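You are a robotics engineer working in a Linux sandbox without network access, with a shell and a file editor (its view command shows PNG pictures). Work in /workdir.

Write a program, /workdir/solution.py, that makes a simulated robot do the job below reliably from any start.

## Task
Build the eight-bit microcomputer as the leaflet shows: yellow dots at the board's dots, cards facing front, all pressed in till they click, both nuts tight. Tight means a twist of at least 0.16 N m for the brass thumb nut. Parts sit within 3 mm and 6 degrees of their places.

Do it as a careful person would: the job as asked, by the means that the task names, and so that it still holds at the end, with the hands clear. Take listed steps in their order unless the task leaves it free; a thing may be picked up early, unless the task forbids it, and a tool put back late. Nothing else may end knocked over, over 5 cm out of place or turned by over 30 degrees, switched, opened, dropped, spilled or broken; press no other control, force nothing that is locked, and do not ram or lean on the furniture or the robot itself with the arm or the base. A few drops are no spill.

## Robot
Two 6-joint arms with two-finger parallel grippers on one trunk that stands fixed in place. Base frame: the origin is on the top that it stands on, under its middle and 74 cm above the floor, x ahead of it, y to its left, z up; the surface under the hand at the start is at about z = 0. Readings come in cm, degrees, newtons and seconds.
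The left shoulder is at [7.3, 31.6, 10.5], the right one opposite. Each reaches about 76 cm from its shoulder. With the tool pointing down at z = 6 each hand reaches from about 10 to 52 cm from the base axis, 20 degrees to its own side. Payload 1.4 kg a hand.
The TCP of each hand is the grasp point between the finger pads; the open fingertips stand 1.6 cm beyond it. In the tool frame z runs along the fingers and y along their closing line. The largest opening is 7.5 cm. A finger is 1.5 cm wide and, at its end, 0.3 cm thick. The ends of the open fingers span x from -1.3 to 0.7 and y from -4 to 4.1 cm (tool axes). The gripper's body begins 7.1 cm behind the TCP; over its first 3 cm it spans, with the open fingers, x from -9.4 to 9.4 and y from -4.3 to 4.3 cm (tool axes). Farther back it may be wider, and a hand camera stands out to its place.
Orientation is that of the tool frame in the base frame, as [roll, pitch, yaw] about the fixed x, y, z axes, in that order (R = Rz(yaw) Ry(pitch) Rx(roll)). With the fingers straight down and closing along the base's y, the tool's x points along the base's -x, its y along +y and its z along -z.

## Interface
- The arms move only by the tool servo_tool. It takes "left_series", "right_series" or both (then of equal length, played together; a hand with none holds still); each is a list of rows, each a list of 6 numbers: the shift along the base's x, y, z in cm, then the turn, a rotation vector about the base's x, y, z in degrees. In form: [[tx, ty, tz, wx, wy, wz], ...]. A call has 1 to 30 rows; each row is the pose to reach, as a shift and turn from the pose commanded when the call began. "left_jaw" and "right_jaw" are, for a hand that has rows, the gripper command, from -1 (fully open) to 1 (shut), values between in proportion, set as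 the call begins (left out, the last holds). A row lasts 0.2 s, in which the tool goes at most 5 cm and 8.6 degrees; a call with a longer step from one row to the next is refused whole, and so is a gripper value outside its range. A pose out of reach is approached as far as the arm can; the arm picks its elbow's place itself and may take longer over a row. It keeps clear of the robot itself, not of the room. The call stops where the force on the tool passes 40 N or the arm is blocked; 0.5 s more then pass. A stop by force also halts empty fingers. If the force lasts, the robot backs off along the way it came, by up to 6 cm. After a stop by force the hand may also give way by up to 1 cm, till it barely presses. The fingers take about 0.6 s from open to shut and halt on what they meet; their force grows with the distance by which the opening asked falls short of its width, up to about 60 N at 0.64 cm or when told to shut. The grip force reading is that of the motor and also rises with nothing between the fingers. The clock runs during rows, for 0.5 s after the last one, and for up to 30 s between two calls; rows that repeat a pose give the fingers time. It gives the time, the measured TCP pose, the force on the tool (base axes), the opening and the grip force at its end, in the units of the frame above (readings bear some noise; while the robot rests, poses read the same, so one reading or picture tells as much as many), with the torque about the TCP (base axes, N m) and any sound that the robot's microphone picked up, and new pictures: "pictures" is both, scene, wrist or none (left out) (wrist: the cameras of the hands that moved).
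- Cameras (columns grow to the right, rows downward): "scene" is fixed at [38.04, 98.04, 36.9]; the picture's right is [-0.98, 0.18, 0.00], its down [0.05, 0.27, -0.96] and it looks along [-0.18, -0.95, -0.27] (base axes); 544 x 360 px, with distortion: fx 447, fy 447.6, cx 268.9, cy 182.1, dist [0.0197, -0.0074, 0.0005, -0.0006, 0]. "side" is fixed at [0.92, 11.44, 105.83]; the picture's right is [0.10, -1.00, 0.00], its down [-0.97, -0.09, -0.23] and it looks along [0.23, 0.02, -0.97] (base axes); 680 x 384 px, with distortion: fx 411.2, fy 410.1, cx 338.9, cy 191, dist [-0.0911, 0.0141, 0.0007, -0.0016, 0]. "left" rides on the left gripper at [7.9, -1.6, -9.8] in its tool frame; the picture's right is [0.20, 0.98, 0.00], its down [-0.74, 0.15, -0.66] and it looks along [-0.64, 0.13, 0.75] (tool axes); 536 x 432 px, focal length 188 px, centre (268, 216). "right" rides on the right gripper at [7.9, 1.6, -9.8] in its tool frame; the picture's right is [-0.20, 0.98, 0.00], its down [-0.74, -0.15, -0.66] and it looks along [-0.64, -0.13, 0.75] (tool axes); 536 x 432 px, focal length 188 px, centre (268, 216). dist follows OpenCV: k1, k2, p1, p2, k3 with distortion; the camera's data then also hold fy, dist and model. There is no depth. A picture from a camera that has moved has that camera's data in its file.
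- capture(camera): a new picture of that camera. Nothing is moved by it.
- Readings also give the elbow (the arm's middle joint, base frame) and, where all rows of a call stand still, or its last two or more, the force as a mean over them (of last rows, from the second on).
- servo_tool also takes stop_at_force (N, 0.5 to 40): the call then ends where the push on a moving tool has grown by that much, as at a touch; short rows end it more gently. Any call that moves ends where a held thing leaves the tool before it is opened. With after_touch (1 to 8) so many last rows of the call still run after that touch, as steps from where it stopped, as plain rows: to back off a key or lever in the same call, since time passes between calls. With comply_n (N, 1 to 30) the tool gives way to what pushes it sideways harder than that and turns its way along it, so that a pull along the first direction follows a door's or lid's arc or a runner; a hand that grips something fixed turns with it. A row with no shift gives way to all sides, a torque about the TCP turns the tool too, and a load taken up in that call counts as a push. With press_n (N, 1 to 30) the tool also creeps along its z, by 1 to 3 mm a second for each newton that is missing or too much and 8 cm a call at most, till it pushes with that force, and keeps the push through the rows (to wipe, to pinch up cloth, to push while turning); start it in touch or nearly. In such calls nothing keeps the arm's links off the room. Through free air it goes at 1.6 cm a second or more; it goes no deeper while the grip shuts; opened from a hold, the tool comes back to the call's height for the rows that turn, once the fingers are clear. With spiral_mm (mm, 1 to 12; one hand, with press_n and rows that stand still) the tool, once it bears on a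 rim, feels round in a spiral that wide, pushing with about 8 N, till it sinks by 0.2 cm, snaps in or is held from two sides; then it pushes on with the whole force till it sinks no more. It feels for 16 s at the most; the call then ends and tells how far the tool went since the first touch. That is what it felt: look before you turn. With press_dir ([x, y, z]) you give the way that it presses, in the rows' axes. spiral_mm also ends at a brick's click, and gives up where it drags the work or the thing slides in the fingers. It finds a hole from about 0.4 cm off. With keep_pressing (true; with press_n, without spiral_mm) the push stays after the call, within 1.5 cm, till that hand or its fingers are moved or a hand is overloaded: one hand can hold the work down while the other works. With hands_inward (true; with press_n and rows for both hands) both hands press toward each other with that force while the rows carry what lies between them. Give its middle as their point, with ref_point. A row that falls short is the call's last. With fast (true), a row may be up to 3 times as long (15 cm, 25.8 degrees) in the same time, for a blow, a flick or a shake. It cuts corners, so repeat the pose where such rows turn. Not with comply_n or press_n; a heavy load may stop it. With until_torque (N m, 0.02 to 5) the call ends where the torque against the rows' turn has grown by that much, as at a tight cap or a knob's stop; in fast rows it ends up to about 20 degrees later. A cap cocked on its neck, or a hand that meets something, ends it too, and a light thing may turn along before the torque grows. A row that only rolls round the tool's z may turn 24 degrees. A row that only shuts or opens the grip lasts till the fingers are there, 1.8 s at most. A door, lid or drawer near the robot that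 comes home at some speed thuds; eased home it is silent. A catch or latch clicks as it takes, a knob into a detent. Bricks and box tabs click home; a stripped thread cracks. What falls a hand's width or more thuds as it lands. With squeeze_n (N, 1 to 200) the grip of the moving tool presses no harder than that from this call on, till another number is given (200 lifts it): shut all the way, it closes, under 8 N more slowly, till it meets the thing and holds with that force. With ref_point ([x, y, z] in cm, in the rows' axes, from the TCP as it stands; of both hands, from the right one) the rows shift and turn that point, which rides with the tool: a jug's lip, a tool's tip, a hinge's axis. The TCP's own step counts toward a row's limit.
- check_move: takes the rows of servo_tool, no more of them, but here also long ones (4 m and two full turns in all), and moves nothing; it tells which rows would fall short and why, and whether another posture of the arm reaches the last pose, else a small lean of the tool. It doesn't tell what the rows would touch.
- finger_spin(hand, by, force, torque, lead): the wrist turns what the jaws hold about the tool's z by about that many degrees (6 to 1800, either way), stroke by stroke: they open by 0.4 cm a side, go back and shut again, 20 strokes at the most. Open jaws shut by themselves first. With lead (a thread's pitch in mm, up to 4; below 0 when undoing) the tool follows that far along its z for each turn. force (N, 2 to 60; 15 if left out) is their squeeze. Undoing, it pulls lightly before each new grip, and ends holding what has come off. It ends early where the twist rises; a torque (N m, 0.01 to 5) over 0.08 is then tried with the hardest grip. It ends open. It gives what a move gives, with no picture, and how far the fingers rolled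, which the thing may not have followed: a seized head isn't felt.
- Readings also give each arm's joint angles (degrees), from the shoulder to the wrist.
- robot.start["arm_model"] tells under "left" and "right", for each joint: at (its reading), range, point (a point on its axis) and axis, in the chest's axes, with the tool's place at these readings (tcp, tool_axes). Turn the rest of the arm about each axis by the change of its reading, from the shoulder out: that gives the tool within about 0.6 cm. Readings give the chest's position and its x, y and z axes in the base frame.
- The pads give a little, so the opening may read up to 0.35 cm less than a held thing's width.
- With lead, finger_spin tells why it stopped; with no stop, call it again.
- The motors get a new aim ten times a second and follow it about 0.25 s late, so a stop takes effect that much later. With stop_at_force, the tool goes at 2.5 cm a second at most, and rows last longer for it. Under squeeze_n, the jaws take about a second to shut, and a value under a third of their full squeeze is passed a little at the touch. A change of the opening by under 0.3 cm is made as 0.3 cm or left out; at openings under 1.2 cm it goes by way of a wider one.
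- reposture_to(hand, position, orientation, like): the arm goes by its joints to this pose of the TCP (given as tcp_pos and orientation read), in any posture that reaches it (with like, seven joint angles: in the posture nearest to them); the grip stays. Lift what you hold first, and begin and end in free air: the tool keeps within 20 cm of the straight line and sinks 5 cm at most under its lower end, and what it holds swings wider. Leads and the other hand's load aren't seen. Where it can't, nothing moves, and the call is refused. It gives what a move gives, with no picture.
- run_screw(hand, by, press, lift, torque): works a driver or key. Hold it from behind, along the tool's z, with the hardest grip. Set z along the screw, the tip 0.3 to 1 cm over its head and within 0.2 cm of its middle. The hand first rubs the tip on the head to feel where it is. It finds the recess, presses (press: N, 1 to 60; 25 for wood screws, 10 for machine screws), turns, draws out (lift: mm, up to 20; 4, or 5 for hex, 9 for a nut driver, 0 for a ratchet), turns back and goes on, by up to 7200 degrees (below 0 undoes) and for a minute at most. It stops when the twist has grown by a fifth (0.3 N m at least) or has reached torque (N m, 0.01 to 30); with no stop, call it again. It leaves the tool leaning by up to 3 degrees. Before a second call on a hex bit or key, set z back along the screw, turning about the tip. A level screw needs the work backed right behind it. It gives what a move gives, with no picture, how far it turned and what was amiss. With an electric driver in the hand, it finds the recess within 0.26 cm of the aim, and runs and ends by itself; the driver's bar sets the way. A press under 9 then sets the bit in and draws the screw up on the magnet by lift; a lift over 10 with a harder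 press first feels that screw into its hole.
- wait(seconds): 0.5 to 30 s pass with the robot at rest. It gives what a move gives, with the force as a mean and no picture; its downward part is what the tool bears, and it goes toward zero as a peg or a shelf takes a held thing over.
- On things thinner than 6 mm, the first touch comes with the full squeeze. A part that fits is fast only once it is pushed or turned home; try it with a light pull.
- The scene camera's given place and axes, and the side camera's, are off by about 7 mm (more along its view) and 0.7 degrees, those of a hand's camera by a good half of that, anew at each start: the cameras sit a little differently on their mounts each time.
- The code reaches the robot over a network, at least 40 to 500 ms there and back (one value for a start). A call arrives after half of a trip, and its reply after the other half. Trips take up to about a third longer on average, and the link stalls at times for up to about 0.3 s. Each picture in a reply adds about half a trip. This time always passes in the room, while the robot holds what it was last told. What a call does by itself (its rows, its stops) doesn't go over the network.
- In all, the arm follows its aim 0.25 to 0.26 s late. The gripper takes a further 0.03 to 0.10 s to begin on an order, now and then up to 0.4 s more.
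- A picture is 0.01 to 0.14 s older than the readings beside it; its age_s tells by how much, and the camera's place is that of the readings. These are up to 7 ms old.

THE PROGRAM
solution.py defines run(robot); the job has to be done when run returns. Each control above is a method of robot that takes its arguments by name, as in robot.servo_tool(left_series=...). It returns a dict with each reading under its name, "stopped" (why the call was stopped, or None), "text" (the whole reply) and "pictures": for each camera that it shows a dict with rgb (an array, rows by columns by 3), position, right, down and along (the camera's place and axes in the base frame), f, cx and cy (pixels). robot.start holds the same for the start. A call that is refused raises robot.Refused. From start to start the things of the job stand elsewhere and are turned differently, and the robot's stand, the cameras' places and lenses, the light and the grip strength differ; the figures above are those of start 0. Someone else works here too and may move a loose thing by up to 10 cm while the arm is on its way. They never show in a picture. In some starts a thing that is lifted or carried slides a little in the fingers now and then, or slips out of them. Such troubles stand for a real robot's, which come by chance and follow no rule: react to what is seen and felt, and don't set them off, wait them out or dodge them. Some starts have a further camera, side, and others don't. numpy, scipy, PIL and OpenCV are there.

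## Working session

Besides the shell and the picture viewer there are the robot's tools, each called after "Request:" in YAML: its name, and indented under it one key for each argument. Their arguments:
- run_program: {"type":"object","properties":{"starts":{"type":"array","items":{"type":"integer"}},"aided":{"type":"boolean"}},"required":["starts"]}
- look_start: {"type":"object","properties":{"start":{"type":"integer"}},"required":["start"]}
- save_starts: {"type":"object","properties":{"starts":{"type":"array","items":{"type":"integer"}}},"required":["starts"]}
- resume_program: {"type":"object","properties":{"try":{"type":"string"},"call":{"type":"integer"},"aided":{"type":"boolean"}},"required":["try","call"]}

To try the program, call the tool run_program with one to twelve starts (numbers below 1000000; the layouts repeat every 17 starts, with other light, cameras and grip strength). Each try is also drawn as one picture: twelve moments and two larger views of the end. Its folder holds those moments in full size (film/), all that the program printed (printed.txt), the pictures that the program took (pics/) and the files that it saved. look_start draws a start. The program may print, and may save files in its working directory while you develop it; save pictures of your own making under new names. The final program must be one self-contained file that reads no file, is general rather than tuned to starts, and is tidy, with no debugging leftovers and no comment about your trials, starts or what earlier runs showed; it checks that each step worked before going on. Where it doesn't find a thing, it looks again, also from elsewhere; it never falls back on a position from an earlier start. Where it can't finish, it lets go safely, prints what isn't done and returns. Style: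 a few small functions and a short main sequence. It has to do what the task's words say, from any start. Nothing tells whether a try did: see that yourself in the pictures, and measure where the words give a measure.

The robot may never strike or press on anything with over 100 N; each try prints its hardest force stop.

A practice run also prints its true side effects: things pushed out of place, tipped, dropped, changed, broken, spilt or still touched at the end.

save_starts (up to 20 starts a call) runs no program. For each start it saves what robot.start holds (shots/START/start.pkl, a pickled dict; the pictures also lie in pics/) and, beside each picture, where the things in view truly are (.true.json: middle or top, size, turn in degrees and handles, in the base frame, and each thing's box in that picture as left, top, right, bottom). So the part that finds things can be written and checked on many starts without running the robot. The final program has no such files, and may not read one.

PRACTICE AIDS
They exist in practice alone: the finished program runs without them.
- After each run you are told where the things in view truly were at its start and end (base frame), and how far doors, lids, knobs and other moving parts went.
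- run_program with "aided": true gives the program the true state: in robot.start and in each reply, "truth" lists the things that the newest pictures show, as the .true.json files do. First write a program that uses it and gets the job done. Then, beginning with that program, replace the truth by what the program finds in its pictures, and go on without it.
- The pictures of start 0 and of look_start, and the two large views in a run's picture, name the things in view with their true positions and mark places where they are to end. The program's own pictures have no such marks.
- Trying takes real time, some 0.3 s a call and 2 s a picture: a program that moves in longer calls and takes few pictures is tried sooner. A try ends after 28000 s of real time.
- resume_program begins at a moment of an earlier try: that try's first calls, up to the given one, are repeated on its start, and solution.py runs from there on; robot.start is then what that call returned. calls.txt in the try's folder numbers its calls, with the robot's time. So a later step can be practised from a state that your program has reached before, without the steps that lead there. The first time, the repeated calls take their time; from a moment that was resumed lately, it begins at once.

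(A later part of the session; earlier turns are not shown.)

```bash
cd /workdir; wc -l src/*.py; cat src/a_geo.py src/b_vision.py
```

```text
  107 src/a_geo.py
  175 src/b_vision.py
  143 src/c_kit.py
  249 src/d_arm.py
  183 src/e_bench.py
  230 src/f_survey.py
  225 src/g_skills.py
  308 src/h_fitting.py
 1620 total
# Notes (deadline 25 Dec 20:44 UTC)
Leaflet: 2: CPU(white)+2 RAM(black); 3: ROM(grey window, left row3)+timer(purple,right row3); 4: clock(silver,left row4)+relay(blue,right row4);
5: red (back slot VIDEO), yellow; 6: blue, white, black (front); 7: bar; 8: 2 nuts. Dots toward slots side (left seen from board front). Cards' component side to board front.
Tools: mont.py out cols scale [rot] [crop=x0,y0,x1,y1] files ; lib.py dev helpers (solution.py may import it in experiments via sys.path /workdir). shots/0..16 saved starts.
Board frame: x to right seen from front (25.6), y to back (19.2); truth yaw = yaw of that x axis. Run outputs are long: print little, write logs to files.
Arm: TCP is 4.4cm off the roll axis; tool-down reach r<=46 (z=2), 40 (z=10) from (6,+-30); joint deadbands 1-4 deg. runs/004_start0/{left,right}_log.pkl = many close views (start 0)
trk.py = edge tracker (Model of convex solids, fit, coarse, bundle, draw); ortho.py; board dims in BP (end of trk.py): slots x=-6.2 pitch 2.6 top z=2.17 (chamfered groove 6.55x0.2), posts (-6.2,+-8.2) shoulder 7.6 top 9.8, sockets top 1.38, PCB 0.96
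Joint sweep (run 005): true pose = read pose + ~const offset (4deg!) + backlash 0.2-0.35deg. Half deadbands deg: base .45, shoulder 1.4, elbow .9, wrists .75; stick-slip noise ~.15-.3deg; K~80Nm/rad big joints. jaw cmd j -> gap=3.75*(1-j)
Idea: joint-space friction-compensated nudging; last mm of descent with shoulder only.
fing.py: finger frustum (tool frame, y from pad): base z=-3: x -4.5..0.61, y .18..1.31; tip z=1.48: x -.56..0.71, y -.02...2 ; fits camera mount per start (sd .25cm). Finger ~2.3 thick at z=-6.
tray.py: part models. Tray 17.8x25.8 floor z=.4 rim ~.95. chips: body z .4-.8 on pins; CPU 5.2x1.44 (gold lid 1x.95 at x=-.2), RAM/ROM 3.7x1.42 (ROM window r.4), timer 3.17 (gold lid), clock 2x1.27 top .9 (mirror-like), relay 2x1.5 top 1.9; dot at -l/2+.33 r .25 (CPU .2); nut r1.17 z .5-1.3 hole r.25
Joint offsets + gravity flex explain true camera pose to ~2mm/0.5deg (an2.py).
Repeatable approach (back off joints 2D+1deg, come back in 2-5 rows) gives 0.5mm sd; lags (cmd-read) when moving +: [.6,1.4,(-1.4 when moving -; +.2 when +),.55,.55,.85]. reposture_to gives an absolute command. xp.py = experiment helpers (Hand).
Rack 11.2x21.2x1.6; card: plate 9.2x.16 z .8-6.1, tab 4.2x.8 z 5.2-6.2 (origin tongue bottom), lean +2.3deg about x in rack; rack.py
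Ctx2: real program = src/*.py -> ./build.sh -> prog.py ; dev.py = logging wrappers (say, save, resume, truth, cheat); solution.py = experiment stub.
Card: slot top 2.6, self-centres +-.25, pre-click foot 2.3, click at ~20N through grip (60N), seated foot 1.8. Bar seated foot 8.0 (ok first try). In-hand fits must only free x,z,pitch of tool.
resume: call number = prefix calls + own calls (see calls.txt; _n is one more than own calls). Board moved 6.5cm was NOT flagged as side effect. After force stop cmd = measured pose.
"""Builds the eight-bit microcomputer: seven chips, five cards, the hold-down bar and two nuts.

The arms' readings are too coarse for the fits, so each hand's camera matches solid models of the
kit to its pictures and steers the held part against the board in the same picture.
Lengths are in cm, angles in degrees, forces in N; poses are 4 x 4 matrices.
"""
import re
from collections import Counter, namedtuple
from contextlib import suppress
from copy import copy
from itertools import product

import cv2
import numpy as np
from numpy.linalg import inv, norm
from scipy.optimize import linear_sum_assignment
from scipy.spatial.transform import Rotation


class Setback(Exception):
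    """A step did not work out."""


class OutOfReach(Setback):
    """An arm fell short of its rows, so its commanded pose is no longer known."""


class Slip(Setback):
    """What the fingers held has left them."""


# ---------------------------------------------------------------- poses and solids

def pose(shift=(0, 0, 0), turn=(0, 0, 0)):
    T = np.eye(4)
    T[:3, :3] = cv2.Rodrigues(np.radians(np.array(turn, float)))[0]
    T[:3, 3] = shift
    return T


def flat(x, y, yaw=0, z=0):
    """A pose, or an array of poses, turned about the vertical."""
    x, y, c, s, z, one = np.broadcast_arrays(x, y, np.cos(np.radians(yaw)), np.sin(np.radians(yaw)), z, 1.0)
    nil = 0 * one
    return np.stack([c, -s, nil, x, s, c, nil, y, nil, nil, one, z, nil, nil, nil, one], -1).reshape(*x.shape, 4, 4)


def up(height):
    return pose([0, 0, height])


def split(T):
    """Shift and rotation vector of a pose."""
    return np.r_[T[:3, 3], Rotation.from_matrix(T[:3, :3]).as_rotvec(degrees=True)]


def yaw_of(T):
    return np.degrees(np.arctan2(T[1, 0], T[0, 0]))


def apply(T, points):
    return np.asarray(points, float) @ T[:3, :3].T + T[:3, 3]


def unit(v):
    return v / (norm(v, axis=-1, keepdims=True) + 1e-9)


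def grid(*axes):
    return np.stack(np.meshgrid(*axes, indexing="ij"), -1).reshape(-1, len(axes)).astype(float)


def steps(reach, step):
    return step * np.arange(-round(reach / step), round(reach / step) + 1)


def around(T, reach, step, turns=(0,)):
    """Poses beside T, within reach of it either way and turned about the vertical."""
    x, y, yaw = grid(steps(reach, step), steps(reach, step), turns).T
    return flat(T[0, 3] + x, T[1, 3] + y, yaw) @ flat(-T[0, 3], -T[1, 3]) @ T


def outside(points, lows, highs):
    """How far points lie outside the boxes that have these corners."""
    return np.maximum(lows - points[:, None], points[:, None] - highs).max(2).min(1)


def prism(ring, low, high, colour):
    """A convex solid: its lower ring of corners, its upper one and its colour."""
    return np.c_[ring, np.full(len(ring), low)], np.c_[ring, np.full(len(ring), high)], colour


def box(x, y, length, width, low, high, colour=(0, 0, 0)):
    ring = np.array([[-1, -1], [1, -1], [1, 1], [-1, 1]]) * [length / 2, width / 2]
    return prism(ring + [x, y], low, high, colour)


def disc(x, y, radius, low, high, colour, sides=10, twist=0):
    angle = np.radians(np.arange(sides) * 360 / sides + twist)
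    ring = np.c_[np.cos(angle), np.sin(angle)] * radius * (1 + 3.3 / sides ** 2)
    return prism(ring + [x, y], low, high, colour)


def moved(solids, T):
    return [(apply(T, low), apply(T, high), colour) for low, high, colour in solids]


# ---------------------------------------------------------------- matching models to pictures

FOCAL, CENTRE, FREE_ROWS = 187.5, np.array([268.0, 216.0]), 262
TABLE, SHADE = (115, 135, 155), 0.7
SILVER = (155, 145, 137)  # mirrors the room, so it may look lighter or darker than what is beside it
NARROW = (3, 2, 2, 1.5, 1, 1)
WIDE = (8, 6, 4, 4, 3) + NARROW
WIDEST = (14, 12, 10) + WIDE


def pixels(points):
    return points[..., :2] / np.maximum(points[..., 2:], 0.5) * FOCAL + CENTRE


def sample(image, uv):
    return cv2.remap(image, uv.astype(np.float32), None, cv2.INTER_LINEAR, borderMode=cv2.BORDER_REPLICATE)


class Model:
    """Convex solids with points along their edges, among other solids that hide them or lie behind."""

    def __init__(self, solids, step, others=()):
        planes, self.first, rows, self.own = [], [], [], len(solids)
        solids = [*solids, *others]
        for k, (low, high, _) in enumerate(solids):
            low2, high2 = np.roll(low, -1, 0), np.roll(high, -1, 0)
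            top = unit(np.cross(low[1] - low[0], low[2] - low[1]))
            side = unit(np.cross(low2 - low, high - low))
            self.first.append(len(planes))
            planes += [np.r_[n, n @ p] for n, p in zip([top, -top, *side], [high[0], low[0], *low])]
            for i in range(len(low) if k < self.own else 0):
                for a, b, *faces in ((high[i], high2[i], top, side[i]), (low[i], low2[i], -top, side[i]),
                                     (low[i], high[i], side[i - 1], side[i])):
                    count = max(1, int(norm(b - a) / step)) if norm(b - a) > 0.06 else 0
                    rows += [np.r_[a + (b - a) * (j + 1) / (count + 1), unit(b - a), faces[0], faces[1], k]
                             for j in range(count)]
        rows = np.array(rows)
        self.points, self.tangents, self.face1, self.face2 = np.split(rows[:, :12], 4, 1)
        self.owner, self.planes = rows[:, 12].astype(int), np.array(planes)
        self.colours = np.array([colour for _, _, colour in solids], float)

    def cast(self, eye, rays):
        """The solid that each ray meets first, and how far along it."""
        slope = rays @ self.planes[:, :3].T
        slope[np.abs(slope) < 1e-9] = 1e-9
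        t = (self.planes[:, 3] - self.planes[:, :3] @ eye) / slope
        near = np.maximum.reduceat(np.where(slope < 0, t, -1e9), self.first, 1)
        far = np.minimum.reduceat(np.where(slope > 0, t, 1e9), self.first, 1)
        near[(near > far) | (near < 0)] = np.inf
        return near.argmin(1), near.min(1)

    def edges(self, T, hidden):
        """The edge points in view, the way outward at each, and the step in colour across it."""
        eye, seen = inv(T)[:3, 3], apply(T, self.points)
        rays, uv = self.points - eye, pixels(seen)
        front1, front2 = (self.face1 * rays).sum(1) < 0, (self.face2 * rays).sum(1) < 0
        fold = front1 & front2 & (self.face1[:, 2] > 0.9)
        i = np.flatnonzero(((front1 != front2) | fold) & (seen[:, 2] > 3) & (np.abs(uv - CENTRE) < CENTRE - 3).all(1)
                           & (sample(hidden, uv[None])[0] == 0))
        out = unit(np.cross(rays[i], self.tangents[i]))
        out *= np.sign((out * (self.face2[i] + np.where(fold[i, None], -1, 1) * self.face1[i])).sum(1))[:, None]
        pixel = out * seen[i, 2:] / FOCAL
        inner, depth = self.cast(eye, rays[i] - 0.1 * pixel)
        outer, behind = self.cast(eye, rays[i] + 0.7 * pixel)
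        own = self.colours[self.owner[i]] * np.where(front1[i] & (self.face1[i, 2] > 0.9), 1, SHADE)[:, None]
        beyond = np.where(np.isfinite(behind)[:, None], self.colours[outer], TABLE)
        step = own - np.where(fold[i, None], SHADE * own, beyond)
        shiny = (self.colours[self.owner[i]] == SILVER).all(1) | (beyond == SILVER).all(1)
        keep = (inner == self.owner[i]) & np.isfinite(depth) & (behind > 0.97) & ((norm(step, axis=1) > 25) | shiny)
        return self.points[i[keep]], out[keep], (unit(step) * ~shiny[:, None])[keep]


def nearest_edges(image, T, points, out, step, reach):
    """Where the picture shows each edge point, the edge's normal there, and how plain it is."""
    seen = apply(T, points)
    uv = pixels(seen)
    across = unit(np.cross(seen, np.cross(out @ T[:3, :3].T, seen)))
    along = unit(pixels(seen + 0.01 * np.cross(unit(seen), across)) - uv)
    normal = along[:, ::-1] * [1, -1]
    normal *= np.sign((normal * (pixels(seen + 0.01 * across) - uv)).sum(1))[:, None]
    s = np.arange(-2 * reach - 2, 2 * reach + 2.1, 0.5)
    line = uv[:, None] + s[None, :, None] * normal[:, None]
    profile = sum(sample(image, line + k * along[:, None]) for k in (-1, 0, 1)) / 3
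    change = (profile[:, :-2] - profile[:, 2:]) * 140 / (40 + profile.mean((1, 2)))[:, None, None]
    slope = np.where(step.any(1)[:, None], (change * step[:, None]).sum(2), norm(change, axis=2) - 2)
    slope, s = (slope[:, :-2] + 2 * slope[:, 1:-1] + slope[:, 2:]) / 4, s[2:-2]
    peak = (slope[:, 1:-1] >= slope[:, :-2]) & (slope[:, 1:-1] > slope[:, 2:])
    score = peak * np.sqrt(np.clip(slope[:, 1:-1], 0, 60)) * np.exp(-0.5 * (s[1:-1] / reach) ** 2)
    best = score.argmax(1) + 1
    left, middle, right = (slope[np.arange(len(best)), best + k] for k in (-1, 0, 1))
    shift = s[best] + 0.25 * np.clip((left - right) / np.minimum(left - 2 * middle + right, -1e-6), -1, 1)
    return uv + shift[:, None] * normal, normal, np.clip((middle - 4) / 16, 0, 1) * (score.max(1) > 0)


def track(image, hidden, model, start, slack, reaches, pivot=np.eye(4)):
    """The model's pose before the camera, and the share of its edges that fit, both lengthwise and crosswise.

    It may leave start by about slack: shifts and turns in the axes of pivot, a frame on the model.
    """
    T, prior = start, np.diag(1 / np.array(slack, float) ** 2)
    for k, reach in enumerate(reaches):
        if k in (0, len(reaches) // 2, len(reaches) - 1):
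            points, out, step = model.edges(T, hidden)
            if len(points) < 12:
                return start, 0
        uv, normal, plain = nearest_edges(image, T, points, out, step, reach)
        for _ in range(4):
            seen = apply(T, points)
            miss = ((uv - pixels(seen)) * normal).sum(1)
            weight = plain / (1 + (miss / (0.45 * reach)) ** 2) ** 2
            pull = np.c_[normal, -(normal * seen[:, :2]).sum(1) / seen[:, 2]] * FOCAL / seen[:, 2:] @ (T @ pivot)[:3, :3]
            J = np.c_[pull, np.radians(np.cross(apply(inv(pivot), points), pull))]
            change = np.linalg.solve(J.T @ (J * weight[:, None]) + prior,
                                     J.T @ (weight * miss) - prior @ split(inv(start @ pivot) @ T @ pivot))
            T = T @ pivot @ pose(change[:3], change[3:]) @ inv(pivot)
    telling = unit(pull)[:, :2] ** 2 + 0.001
    return T, np.sqrt(np.prod(weight @ telling / telling.sum(0)))


def tones(colours):
    """Red and blue against green, and brightness, as logarithms."""
    return np.log(np.asarray(colours, np.float32) + 12) @ np.float32([[1, 0, 1 / 3], [-1, -1, 1 / 3], [0, 1, 1 / 3]])


def yellow(image):
    """Where a picture is yellow or, as under a glare, plainly yellower than all round."""
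    red, blue, bright = cv2.split(tones(cv2.GaussianBlur(image, (0, 0), 0.6)))
    beside = cv2.morphologyEx(blue, cv2.MORPH_CLOSE, np.ones((15, 15)))
    return np.uint8(((blue < -0.55) | (blue < np.minimum(beside - 0.15, -0.2)) & (bright > 4.9)) & (red > -0.2))


def swatches(solids, grain, ground=None):
    """Points on the solids' tops, grouped by colour, and on the ground around them, grouped by side.

    Gives the points, their tones, their shares in each group and the groups' weights.
    """
    solids = [solid for solid in solids if np.ptp(solid[0][:, :2], axis=0).min() > 1.5 * grain]
    model, half = Model(solids, 99), np.abs(np.vstack([low for low, _, _ in solids])).max(0)[:2]
    middle = solids[0][1][0, 2] / 2
    xy = grid(*(grain * np.arange(-n, n + 1) for n in (half + middle + 3.2 * grain) // grain))
    solid, depth = model.cast(np.array([0, 0, 999]), np.c_[xy, np.full(len(xy), -999)])
    hit, beyond = np.isfinite(depth), np.c_[xy - half, -xy - half]
    points = np.c_[xy, np.where(hit, 999 * (1 - depth), middle)]
    colours = np.where(hit[:, None], model.colours[solid], ground or 0)
    inner = [hit & (colours == colour).all(1) for colour in np.unique(colours[hit], axis=0)]
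    outer = [(beyond[:, k] > middle + grain) & ((beyond > 0).sum(1) == 1) for k in range(4 if ground else 0)]
    groups = [np.random.default_rng(0).permutation(np.flatnonzero(group))[:2 + int(group.sum() ** 0.5)] for group in inner + outer]
    weights = np.array([1 / len(inner)] * len(inner) + [0.2] * len(outer))
    order, sizes = np.concatenate(groups), np.array([len(group) for group in groups])
    return points[order], tones(colours[order]), np.repeat(np.diag(1 / sizes), sizes, 0), weights / weights.sum()


def likeness(image, hidden, sample_set, poses):
    """How well the picture's colours agree with swatches at each of these poses before the camera, up to 1."""
    points, wanted, shares, weights = sample_set
    picture, scores = np.dstack([tones(image), 1 - np.float32(hidden)]), [[]]
    picture[[0, -1], :, 3] = picture[:, [0, -1], 3] = 0
    shiny = norm(wanted - tones(SILVER), axis=1) < 0.001
    spread = np.float32(np.c_[0.06 + 0.3 * np.abs(wanted[:, :2] - [0.07, -0.09]), 0.3 + 0.4 * shiny])
    for T in np.split(np.float32(poses), range(3000, len(poses), 3000)) if len(poses) else []:
        found = sample(picture, pixels(points.astype(np.float32) @ T[:, :3, :3].transpose(0, 2, 1) + T[:, None, :3, 3]))
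        miss, seen = found[..., :3] - wanted, found[..., 3]
        miss[..., 2] -= 0.7 * ((miss[..., 2] * seen).sum(1) / (seen.sum(1) + 1e-3))[:, None]
        agreement = seen / (1 + ((miss / spread) ** 2).sum(2) / 3) ** 2 + 0.2 * (1 - seen)
        scores.append(np.exp(np.log(0.02 + agreement @ shares) @ weights))
    return np.concatenate(scores)


def promising(scores, marks, count, apart):
    """The indices of the best scores, no two of which have their marks within that distance."""
    scores, chosen = scores.copy(), []
    while len(chosen) < count and scores.max(initial=0) > 0:
        chosen.append(scores.argmax())
        scores[norm(marks - marks[chosen[-1]], axis=1) < apart] = 0
    return chosen
```

```bash
cd /workdir; cat src/c_kit.py src/d_arm.py
```

```text
# ---------------------------------------------------------------- the kit, as the leaflet shows it

GREEN, BLACK, IVORY, YELLOW = (44, 83, 51), (50, 45, 40), (165, 152, 127), (207, 180, 70)
STEEL, BRASS, GOLD, WOOD = (135, 133, 130), (125, 90, 30), (170, 130, 65), (115, 80, 52)
BEIGE, FINGER = (178, 163, 146), (55, 52, 50)
PCB_TOP, SOCKET_TOP, SLOT_TOP, SHOULDER, STUD_TOP = 1.4, 1.83, 2.6, 8.0, 9.8
SLOT_X, POST_Y, TRAY_FLOOR, RACK_FLOOR = -6.2, 8.2, 0.4, 0.8
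# name, colour, the body's length, width and top; the socket's x, y, length, width and contact row
CHIPS = [("processor", (202, 187, 159), 5.2, 1.53, 0.8, 5.8, 6.2, 5.35, 2.05, 0.762),
         ("first memory chip", BLACK, 3.7, 1.38, 0.8, 3.0, 2.2, 3.83, 2.05, 0.762),
         ("second memory chip", BLACK, 3.7, 1.38, 0.8, 8.8, 2.2, 3.83, 2.05, 0.762),
         ("window chip", (122, 114, 112), 3.7, 1.52, 0.8, 3.0, -1.8, 3.83, 2.05, 0.762),
         ("timer", (111, 65, 100), 3.17, 1.53, 0.8, 8.8, -1.8, 3.32, 2.05, 0.762),
         ("clock", SILVER, 2.0, 1.4, 0.9, 3.0, -6.0, 2.06, 1.33, 0.381),
         ("relay", (43, 66, 120), 2.0, 1.5, 1.9, 8.8, -6.0, 2.06, 1.57, 0.508)]
# name, colour, the slot's y
CARDS = [("red card", (110, 40, 36), 5.2), ("yellow card", (160, 122, 31), 2.6), ("blue card", (44, 57, 90), 0),
         ("white card", (150, 135, 120), -2.6), ("black card", (41, 37, 34), -5.2)]
# How far the mouth of its seat lies above a part's place, how far it must sink under what light push to have entered,
# its play, and a spot beside the mouth (with its height) on which it can be set to learn how it sits in the hand.
Seating = namedtuple("Seating", "depth entry nudge play rest")
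SEATING = {"chip": Seating(0.36, 0.065, 8, 0.13, (0.5, 0, 0)), "card": Seating(0.8, 0.11, 10, 0.22, (1.2, 0, 0)),
           "bar": Seating(1.8, 0.25, 2, 0.22, (0.6, 0, 0)), "nut": Seating(0.8, 0.15, 2, 0.2, (0, 2.8, -0.8))}
# A tight nut's twist in N m, the least that it turns on its way down the stud, and one step of a stroke.
TIGHT, THREAD, TURN = 0.42, 1950, 6
FINGERTIP = np.array([0.07, 0, 1.66])


def hold(height, yaw, tilt, back=0):
    """The tool in a part's frame: fingertips at that height, tilted about their closing line."""
    lift = 0.3 * abs(np.sin(np.radians(tilt)))
    return flat(0, 0, yaw, height + lift) @ pose([-back, 0, 0], [0, 180 + tilt, 0]) @ pose(-FINGERTIP)


class Thing:
    """Something with a shape, whose pose is kept relative to its host: a stand, a hand or the table."""

    def __init__(self, name, solids, colour, step=0.3):
        self.name, self.solids, self.colour, self.step = name, solids, colour, step
        self.model, self.looks = Model(solids, step), {}
        self.host = self.local = None
        corners = [np.vstack(solid[:2]) for solid in solids]
        self.lows, self.highs = np.array([c.min(0) for c in corners]), np.array([c.max(0) for c in corners])
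        self.peaks = np.vstack([high for _, high, _ in solids])

    @property
    def pose(self):
        return self.local if self.host is None else self.host.pose @ self.local

    def put(self, T, host=None):
        self.host, self.local = host, T if host is None else inv(host.pose) @ T

    def likeness(self, image, hidden, poses, ground=TABLE, grain=None):
        if (ground, grain) not in self.looks:
            self.looks[ground, grain] = swatches(self.solids, grain or 2 * self.step, ground)
        return likeness(image, hidden, self.looks[ground, grain], poses)

    def distance(self, points):
        return outside(apply(inv(self.pose), points), self.lows, self.highs)


class Part(Thing):
    """A thing to be fitted: its seat on the board, how it goes in and how it is held."""

    def __init__(self, name, kind, solids, seat, width, height, yaws, turns=(0,)):
        super().__init__(name, solids, solids[0][2], {"chip": 0.1, "card": 0.2}.get(kind, 0.16))
        self.kind, self.seat, self.width, self.height, self.yaws, self.turns = kind, seat, width, height, yaws, turns
        self.depth, self.entry, self.nudge, self.play, self.rest, self.clicks = *SEATING[kind], kind in ("chip", "card")
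        self.top, self.mark = self.highs[:, 2].max(), solids[1][1].mean(0)
        self.source, self.chosen, self.failed, self.landings, self.turned = None, [], Counter(), 0, 0
        self.fast = self.done = False

    def slack(self, rise):
        """How freely a fit may shift and turn it while it lies at rest."""
        lean = {"card": 3, "bar": 1}.get(self.kind, 0.1)
        return 0.5, 0.5, rise, lean, 0.1, 0.01 if self.kind == "nut" else 4

    def pads(self):
        """While it is held: an upright frame on the part, at the fingertips, with y along their closing line."""
        tips = inv(self.local) @ pose(FINGERTIP)
        return flat(*tips[:2, 3], np.degrees(np.arctan2(-tips[0, 1], tips[1, 1])), self.height)


class Rack(Thing):
    """The block in which the cards stand, in any order. They hide most of it, so their colours count too."""

    def __init__(self, cards):
        super().__init__("rack", [box(0, 0, 11.2, 21.2, 0, 1.6, WOOD)], WOOD)
        self.cards, self.home = cards, None
        self.slots = flat(0, steps(8.4, 4.2), 0, RACK_FLOOR) @ pose(turn=[2.3, 0, 0])

    def tabs(self, image, hidden, poses):
        """The likeness of each card that is still to be taken, in each slot, at each pose of the rack."""
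        places = (poses @ self.slots[:, None]).reshape(-1, 4, 4)
        return np.reshape([card.likeness(image, hidden, places, None) for card in self.cards if card.host in (None, self)],
                          (-1, len(self.slots), len(poses)))

    def likeness(self, image, hidden, poses, *_):
        tabs = self.tabs(image, hidden, poses).max(1)
        return (super().likeness(image, hidden, poses) ** 3 * tabs.prod(0)) ** (1 / (3 + len(tabs)))


def make_board():
    solids = [box(0, 0, 25.6, 19.2, 1.14, 1.18, STEEL), box(0, 0, 24.55, 18.35, 1.18, PCB_TOP, GREEN)]
    solids += [box(SLOT_X, y, 7.65, 1.21, PCB_TOP, SLOT_TOP, IVORY) for _, _, y in CARDS]
    for *_, x, y, length, width, row in CHIPS:
        solids += [box(x, y, length, width, PCB_TOP, SOCKET_TOP, BLACK),
                   disc(x - length / 2 - 0.51, y, 0.255, PCB_TOP, PCB_TOP + 0.01, YELLOW, 8)]
        solids += [box(x, y + s * row, length - 0.31, 0.38, SOCKET_TOP, SOCKET_TOP + 0.01, GOLD) for s in (-1, 1)]
    for y in (POST_Y, -POST_Y):
        solids += [disc(SLOT_X, y, 0.42, PCB_TOP, SHOULDER, BRASS, 6, 30),
                   disc(SLOT_X, y, 0.2, SHOULDER, STUD_TOP, STEEL, 8)]
    return Thing("board", solids, GREEN)


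def make_tray():
    solids = [box(0, 0, 17.8, 25.8, 0, TRAY_FLOOR, BEIGE)]
    for s in (-1, 1):
        solids += [box(s * 8.75, 0, 0.3, 25.8, TRAY_FLOOR, 0.95, BEIGE), box(0, s * 12.75, 17.2, 0.3, TRAY_FLOOR, 0.95, BEIGE)]
    return Thing("tray", solids, BEIGE)


def make_parts():
    """The parts in the leaflet's order. A part's frame stands at the middle of its underside."""
    parts = []
    for name, colour, length, width, top, x, y, *_ in CHIPS:
        solids = [box(0, 0, length, width, 0.4, top, colour), disc(0.33 - length / 2, 0, 0.25, top, top + 0.01, YELLOW)]
        if name in ("processor", "timer"):
            solids.append(box(-0.2, 0, 1, 0.95, top, top + 0.03, GOLD))
        parts.append(Part(name, "chip", solids, flat(x, y, 0, SOCKET_TOP - 0.36), length,
                          max(0.42, top - 0.9), (90, -90)))
    for name, colour, y in CARDS:
        solids = [box(0, 0, 9.2, 0.16, 0.8, 6.1, colour), box(0, 0, 4.2, 0.8, 5.2, 6.2, colour),
                  box(0, 0, 6.4, 0.16, 0, 0.8, GOLD)]
        parts.append(Part(name, "card", solids, flat(SLOT_X, y, 0, SLOT_TOP - 0.8), 0.8, 4.9, (0, 180)))
    solids = [box(0, 0, 1.8, 18.6, 0, 1, SILVER)] + [disc(0, y, 0.28, 1, 1.01, BLACK, 20) for y in (POST_Y, -POST_Y)]
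    parts.append(Part("bar", "bar", solids, flat(SLOT_X, 0, 0, SHOULDER), 1.8, 0.3, (90, -90), (0, 180)))
    for name, y in (("back nut", POST_Y), ("front nut", -POST_Y)):
        solids = [disc(0, 0, 1.17, 0.5, 1.3, (155, 112, 36), 16), disc(0, 0, 0.22, 1.3, 1.31, BLACK, 8)]
        parts.append(Part(name, "nut", solids, flat(SLOT_X, y, 0, SHOULDER + 1), 2.34, 0.45, range(0, 360, 30), range(0, 360, 15)))
    return parts


# ---------------------------------------------------------------- the arms

SHOULDERS = {"left": np.array([6, 30, 10.5]), "right": np.array([6, -30, 10.5])}
MOUNTS = {"left": pose([7.9, -1.6, -9.8], [-34.37, -27.97, 74.67]),
          "right": pose([7.9, 1.6, -9.8], [-29.58, -36.22, 96.78])}
LINKS = np.array([[2, 0, 0], [0, 0, 26.4], [-6, 0, 24.5], [0, 0, 7.4], [0, 0, 0], [4.4, 16.63, 0]])
AXES, FLANGE = np.eye(3)[[2, 1, 1, 1, 0, 1]], pose(turn=[-90, 0, 0])
LOWEST, HIGHEST = np.array([-140, -88, 22, -88, 15, -118]), np.array([140, 118, 175, 88, 165, 118])
# How far a joint trails its command by friction, either way, and by weight; its stiffness in N cm a degree.
FRICTION, DROOP = np.array([0.48, 1.35, 0.85, 0.7, 0.65, 0.8]), np.array([0, 0, -0.5, -0.15, 0, 0])
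STIFFNESS = np.radians([8000, 8000, 8000, 1000, 1000, 1000])


def chain(side, q):
    """The frames of the six joints and of the tool."""
    frames = [pose(SHOULDERS[side])]
    for axis, link, angle in zip(AXES, LINKS, q):
        frames.append(frames[-1] @ pose(turn=axis * angle) @ pose(link))
    return frames[:6] + [frames[6] @ FLANGE]


def joints_for(side, T):
    """The joint angles for tool poses."""
    wrist = T[..., :3, :] @ [-4.4, 0, -16.63, 1] - SHOULDERS[side]
    swing = np.arctan2(wrist[..., 1], wrist[..., 0])
    back = Rotation.from_rotvec(-swing.reshape(-1, 1) * AXES[0]).as_matrix().reshape(*swing.shape, 3, 3)
    M = back @ T[..., :3, :3] @ FLANGE[:3, :3].T
    pitch = np.arctan2(-M[..., 0, 1], -M[..., 2, 1]) + np.pi
    r, z = norm(wrist[..., :2], axis=-1) - 2 - 7.4 * np.sin(pitch), wrist[..., 2] - 7.4 * np.cos(pitch)
    upper, fore = 26.4, np.hypot(6, 24.5)
    bend = np.arccos(np.clip((r * r + z * z - upper ** 2 - fore ** 2) / (2 * upper * fore), -1, 1))
    shoulder = np.arctan2(r, z) - np.arctan2(fore * np.sin(bend), upper + fore * np.cos(bend))
    elbow = bend + np.arctan2(6, 24.5)
    return np.degrees(np.stack([swing, shoulder, elbow, pitch - shoulder - elbow, np.arccos(np.clip(M[..., 1, 1], -1, 1)),
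                                np.arctan2(M[..., 1, 0], -M[..., 1, 2])], -1))


def room(q):
    """How far joint angles stay inside their limits."""
    return (np.minimum(q - LOWEST, HIGHEST - q) / [1, 1, 2, 1, 1, 1]).min(-1)


def levers(side, q, point):
    """Each joint's torque for a downward unit force at a point of the tool."""
    *joints, tool = chain(side, q)
    return np.array([-np.cross(T[:3, :3] @ axis, apply(tool, point) - T[:3, 3])[2] for T, axis in zip(joints, AXES)])


def fingers(gap, bulk=0.0):
    def ring(s, x0, x1, y0, y1, z):
        return np.array([[x, s * (gap / 2 + y), z] for x, y in ((x0, y0), (x1, y0), (x1, y1), (x0, y1))])[::s]
    return [(ring(s, -4.5, 0.61 + bulk / 5, 0.18, 1.31 + bulk, -3), ring(s, -0.56, 0.71, -0.02, 0.2, 1.48), FINGER)
            for s in (1, -1)]


def finger_points(gap):
    rings = np.array([low + (high - low) * k for low, high, _ in fingers(gap) for k in (-0.5, 0, 0.35, 0.7, 1)])
    return np.vstack([*rings, *(rings + np.roll(rings, 1, 1)) / 2])


class Arm:
    """One arm with its camera. Its pose is what the readings tell, set right by the errors learnt so far."""

    def __init__(self, robot, side, errors):
        self.robot, self.side, self.mount = robot, side, MOUNTS[side]
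        self.errors, self.bias = errors, np.zeros(6)
        self.held, self.work, self.gain = None, None, np.float32(1)
        self.note(robot.start)
        self.aim, self.astray = self.read, False

    def note(self, reply):
        T = pose(reply[self.side + "_tcp_pos"])
        T[:3, :3] = Rotation.from_euler("xyz", reply[self.side + "_orientation"], degrees=True).as_matrix()
        self.read, self.gap = joints_for(self.side, T), reply[self.side + "_finger_gap"]
        self.force, self.twist = reply[self.side + "_ft_force"][2], reply[self.side + "_wrist_torque"][2]
        self.listen(reply)

    def listen(self, reply):
        """A click tells that the part at work has gone home, a pop that it has come out again."""
        heard = reply["text"].partition("heard:")[2]
        if self.work and self.work.clicks and re.search("snap|click|pop", heard):
            self.work.fast = "pop" not in heard

    def skew(self, q, errors):
        """True joint angles less their readings: offsets, and sag under the hand's weight."""
        return errors[:6] + np.r_[0, errors[6:], 0] * levers(self.side, q, [-4.4, 0, -13]) / 30

    @property
    def pose(self):
        return self.tool_at(self.read)

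    @property
    def camera(self):
        return self.pose @ self.mount

    def tool_at(self, q):
        return chain(self.side, q + self.skew(q, self.errors))[-1]

    def solve(self, T):
        """The joint readings at which the tool truly has this pose."""
        q = joints_for(self.side, T)
        return q - self.skew(q - self.skew(q, self.errors), self.errors)

    def strain(self, T, lift):
        """What it costs to work at these tool poses and lift from them; endless where it can't be done."""
        spare = np.minimum(*(room(joints_for(self.side, up(z) @ T) - self.errors[:6]) for z in (0, lift)))
        return np.where(spare > 3, np.maximum(10 - spare, 0) ** 2 * 0.6, np.inf)

    def series(self, aims):
        """The rows that take the command on through these joint readings."""
        now, *poses = (chain(self.side, q)[-1] for q in [self.aim, *aims])
        rows = [np.zeros(6)]
        for T in poses:
            turn = split(T @ inv(now))[3:]
            turn = min((turn, turn - 360 * unit(turn)), key=lambda way: norm(way - rows[-1][3:]))
            rows.append(np.r_[T[:3, 3] - now[:3, 3], turn])
        return {self.side + "_series": np.array(rows[1:]).tolist()}

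    def hindrance(self, T):
        """What it costs that the robot's body or a joint's end is near at a tool pose; endless where it is in the way."""
        shifts = [(0, 0, -0.6)] + [(x, y, z) for z in (-1.3, 2) for x, y in ((1, 0), (0, 1), (-1, 0), (0, -1))]
        near = [self.solve(pose(shift) @ T) + DROOP for shift in shifts]
        aims = [*np.linspace(self.aim, self.solve(up(4) @ T), 7)[1:], *near]
        text = self.robot.check_move(**self.series(np.clip(aims, LOWEST + 1, HIGHEST - 1)))["text"]
        short = [int(row) for rows in re.findall(r"short: row ([\d, ]+)", text) for row in rows.split(",")]
        return np.inf if 7 in short else 9 * (sum(row > 5 for row in short) + np.sum(room(np.array(near)) < 2))

    def play(self, aims, **options):
        """Commands these joint readings, one to a row."""
        aims, text = np.clip(aims, LOWEST + 0.3, HIGHEST - 0.3), ""
        for batch in np.split(aims, range(24, len(aims), 24)):
            reply = self.robot.servo_tool(**self.series(batch), **options)
            self.aim, text = batch[-1], text + reply["text"]
            self.note(reply)
            if reply["stopped"]:
                self.aim, self.astray = self.read, True
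                if "until_torque" in options and "torque" in reply["stopped"]:
                    return
                raise (Slip if "left the tool" in reply["stopped"] else Setback)("the %s arm was %s" % (self.side, reply["stopped"]))
            if self.held and self.gap < self.held.width - 0.4:
                raise Slip("the %s slipped out" % self.held.name)
        if "out of reach" in text:
            raise OutOfReach("the %s arm fell short" % self.side)

    def resync(self):
        """Makes the commanded pose known again; for free air only."""
        T = chain(self.side, self.read)[-1]
        angles = Rotation.from_matrix(T[:3, :3]).as_euler("xyz", degrees=True)
        with suppress(self.robot.Refused):
            reply = self.robot.reposture_to(hand=self.side, position=T[:3, 3].tolist(), orientation=angles.tolist())
            self.aim, self.astray, self.bias = self.read, False, np.zeros(6)
            self.note(reply)

    def between(self, a, b, pace):
        A, B = chain(self.side, a)[-1], chain(self.side, b)[-1]
        count = int(max(norm(B[:3, 3] - A[:3, 3]) * 1.2 / pace, np.abs(b - a).max() / pace / 1.5,
                        norm(split(B @ inv(A))[3:]) / pace / 1.5)) + 1
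        return list(np.linspace(a, b, count + 1)[1:])

    def follow(self, path, pace=3, press=0, **options):
        """Moves through joint readings, with the command ahead of each joint by its friction; it may press down meanwhile."""
        last, lead, aims = self.read, self.aim - self.read - DROOP, [self.aim]
        for goal in path:
            for q in self.between(last, goal, pace):
                lead = np.clip(lead + 10 * (q - last), -FRICTION, FRICTION)
                aims += self.between(aims[-1], q + DROOP + lead + press * levers(self.side, q, FINGERTIP) / STIFFNESS, 3.6)
                last = q
        self.play(aims[1:] + aims[-1:], **options)

    def travel(self, path):
        """Follows a path through free air, where falling a little short does no harm."""
        try:
            self.follow(path)
        except OutOfReach:
            self.resync()

    def go(self, T, pace=1.5, **options):
        """Moves the tool along a straight line."""
        start = self.pose
        step = split(inv(start) @ T)
        count = int(max(norm(step[:3]), norm(step[3:]) / 3) / pace) + 1
        self.follow([self.solve(start @ pose(step[:3] * k / count, step[3:] * k / count))
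                     for k in range(1, count + 1)], pace, **options)

    def downward(self, T):
        return self.solve(up(-0.5) @ T) - self.solve(up(0.5) @ T)

    def settle(self, T, point, within):
        """Brings a point of the tool exactly to its place at T, by short run-ups from above."""
        goal, down = self.solve(T), self.downward(T)
        way = np.where(down < 0, -1, 1)
        for attempt in range(10):
            miss = apply(self.pose, point) - apply(T, point)
            if attempt and norm(miss * [1, 1, 0.4]) < within * (1 + attempt / 10) and norm(split(inv(T) @ self.pose)[3:]) < 1:
                break
            if attempt:
                self.bias = self.bias + np.clip((goal - self.read) / min(attempt, 2), -1.5, 1.5)
            if np.abs(self.bias).max() > 3:
                self.bias = np.zeros(6)
                raise Setback("something is in the %s arm's way" % self.side)
            end = goal + DROOP + way * FRICTION + self.bias
            back = end - way * (2 * FRICTION + 0.7) - 0.3 * down
            self.play(self.between(self.aim, back, 2) + list(np.linspace(back, end, 5)) + [end])

    def lower(self, depth):
        """Goes on straight down from a settled pose; what it meets is pressed only lightly."""
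        end = self.aim + self.solve(up(-depth) @ self.pose) - self.read
        self.play(list(np.linspace(self.aim, end, int(depth / 0.25) + 2)[1:]) + [end])

    def push(self, force, point=FINGERTIP):
        """Presses straight down on what the tool touches, with nothing to the sides; 0 lets the arm go slack."""
        torque = force * levers(self.side, self.read, point)
        end = self.read + DROOP + torque / STIFFNESS + (force > 0) * np.clip(self.downward(self.pose) * 5, -1, 1) * FRICTION
        self.play(self.between(self.aim, end, 0.7) + [end])

    def jaws(self, gap, squeeze=200):
        self.play([self.aim] * (7 if gap == 0 else 4), squeeze_n=squeeze, **{self.side + "_jaw": 1 - min(gap, 7.5) / 3.75})

    def snap(self):
        reply = self.robot.capture(camera=self.side)
        self.image = reply["pictures"][self.side]["rgb"] * self.gain
        self.listen(reply)

    def hidden(self, solids=()):
        """The pixels that the hand, and these solids in its frame, cover."""
        mask = np.zeros((432, 536), np.uint8)
        mask[FREE_ROWS:] = 1
        for low, high, _ in moved(fingers(self.gap, 0.5) + list(solids), inv(self.mount)):
            cv2.fillConvexPoly(mask, cv2.convexHull(pixels(np.vstack([low, high])).round().astype(np.int32)), 1)
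        return cv2.dilate(mask, np.ones((5, 5), np.uint8))

    def calibrate(self, views):
        """Learns the camera's colour cast from the blue table, and its seat from where it shows the fingers."""
        colours = np.array([view.image[:FREE_ROWS:3, ::3] for view in views]).reshape(-1, 3)
        blueness = (colours[:, 2] + 20) / (colours[:, 0] + 20)
        self.gain = np.float32(TABLE / np.median(colours[blueness > np.percentile(blueness, 75)], 0))
        image = np.mean([view.image for view in views], 0) * self.gain
        model, nothing = Model(fingers(self.gap), 0.15), np.zeros(image.shape[:2], np.uint8)
        fits = [track(image, nothing, model, inv(self.mount) @ flat(x, y), (0.3, 0.3, 0.3, 0.05, 0.05, 0.05), WIDE)
                for x, y in grid(steps(0.6, 0.6), steps(0.6, 0.6))]
        self.mount = inv(max(fits, key=lambda fit: fit[1])[0])
        for view in views:
            view.image, view.mount = view.image * self.gain, self.mount

    def lowest(self):
        """The height of the fingertips' lowest corner."""
        return apply(self.pose, grid([-0.56, 0.71], [-self.gap / 2, self.gap / 2], FINGERTIP[2:]))[:, 2].min()
```

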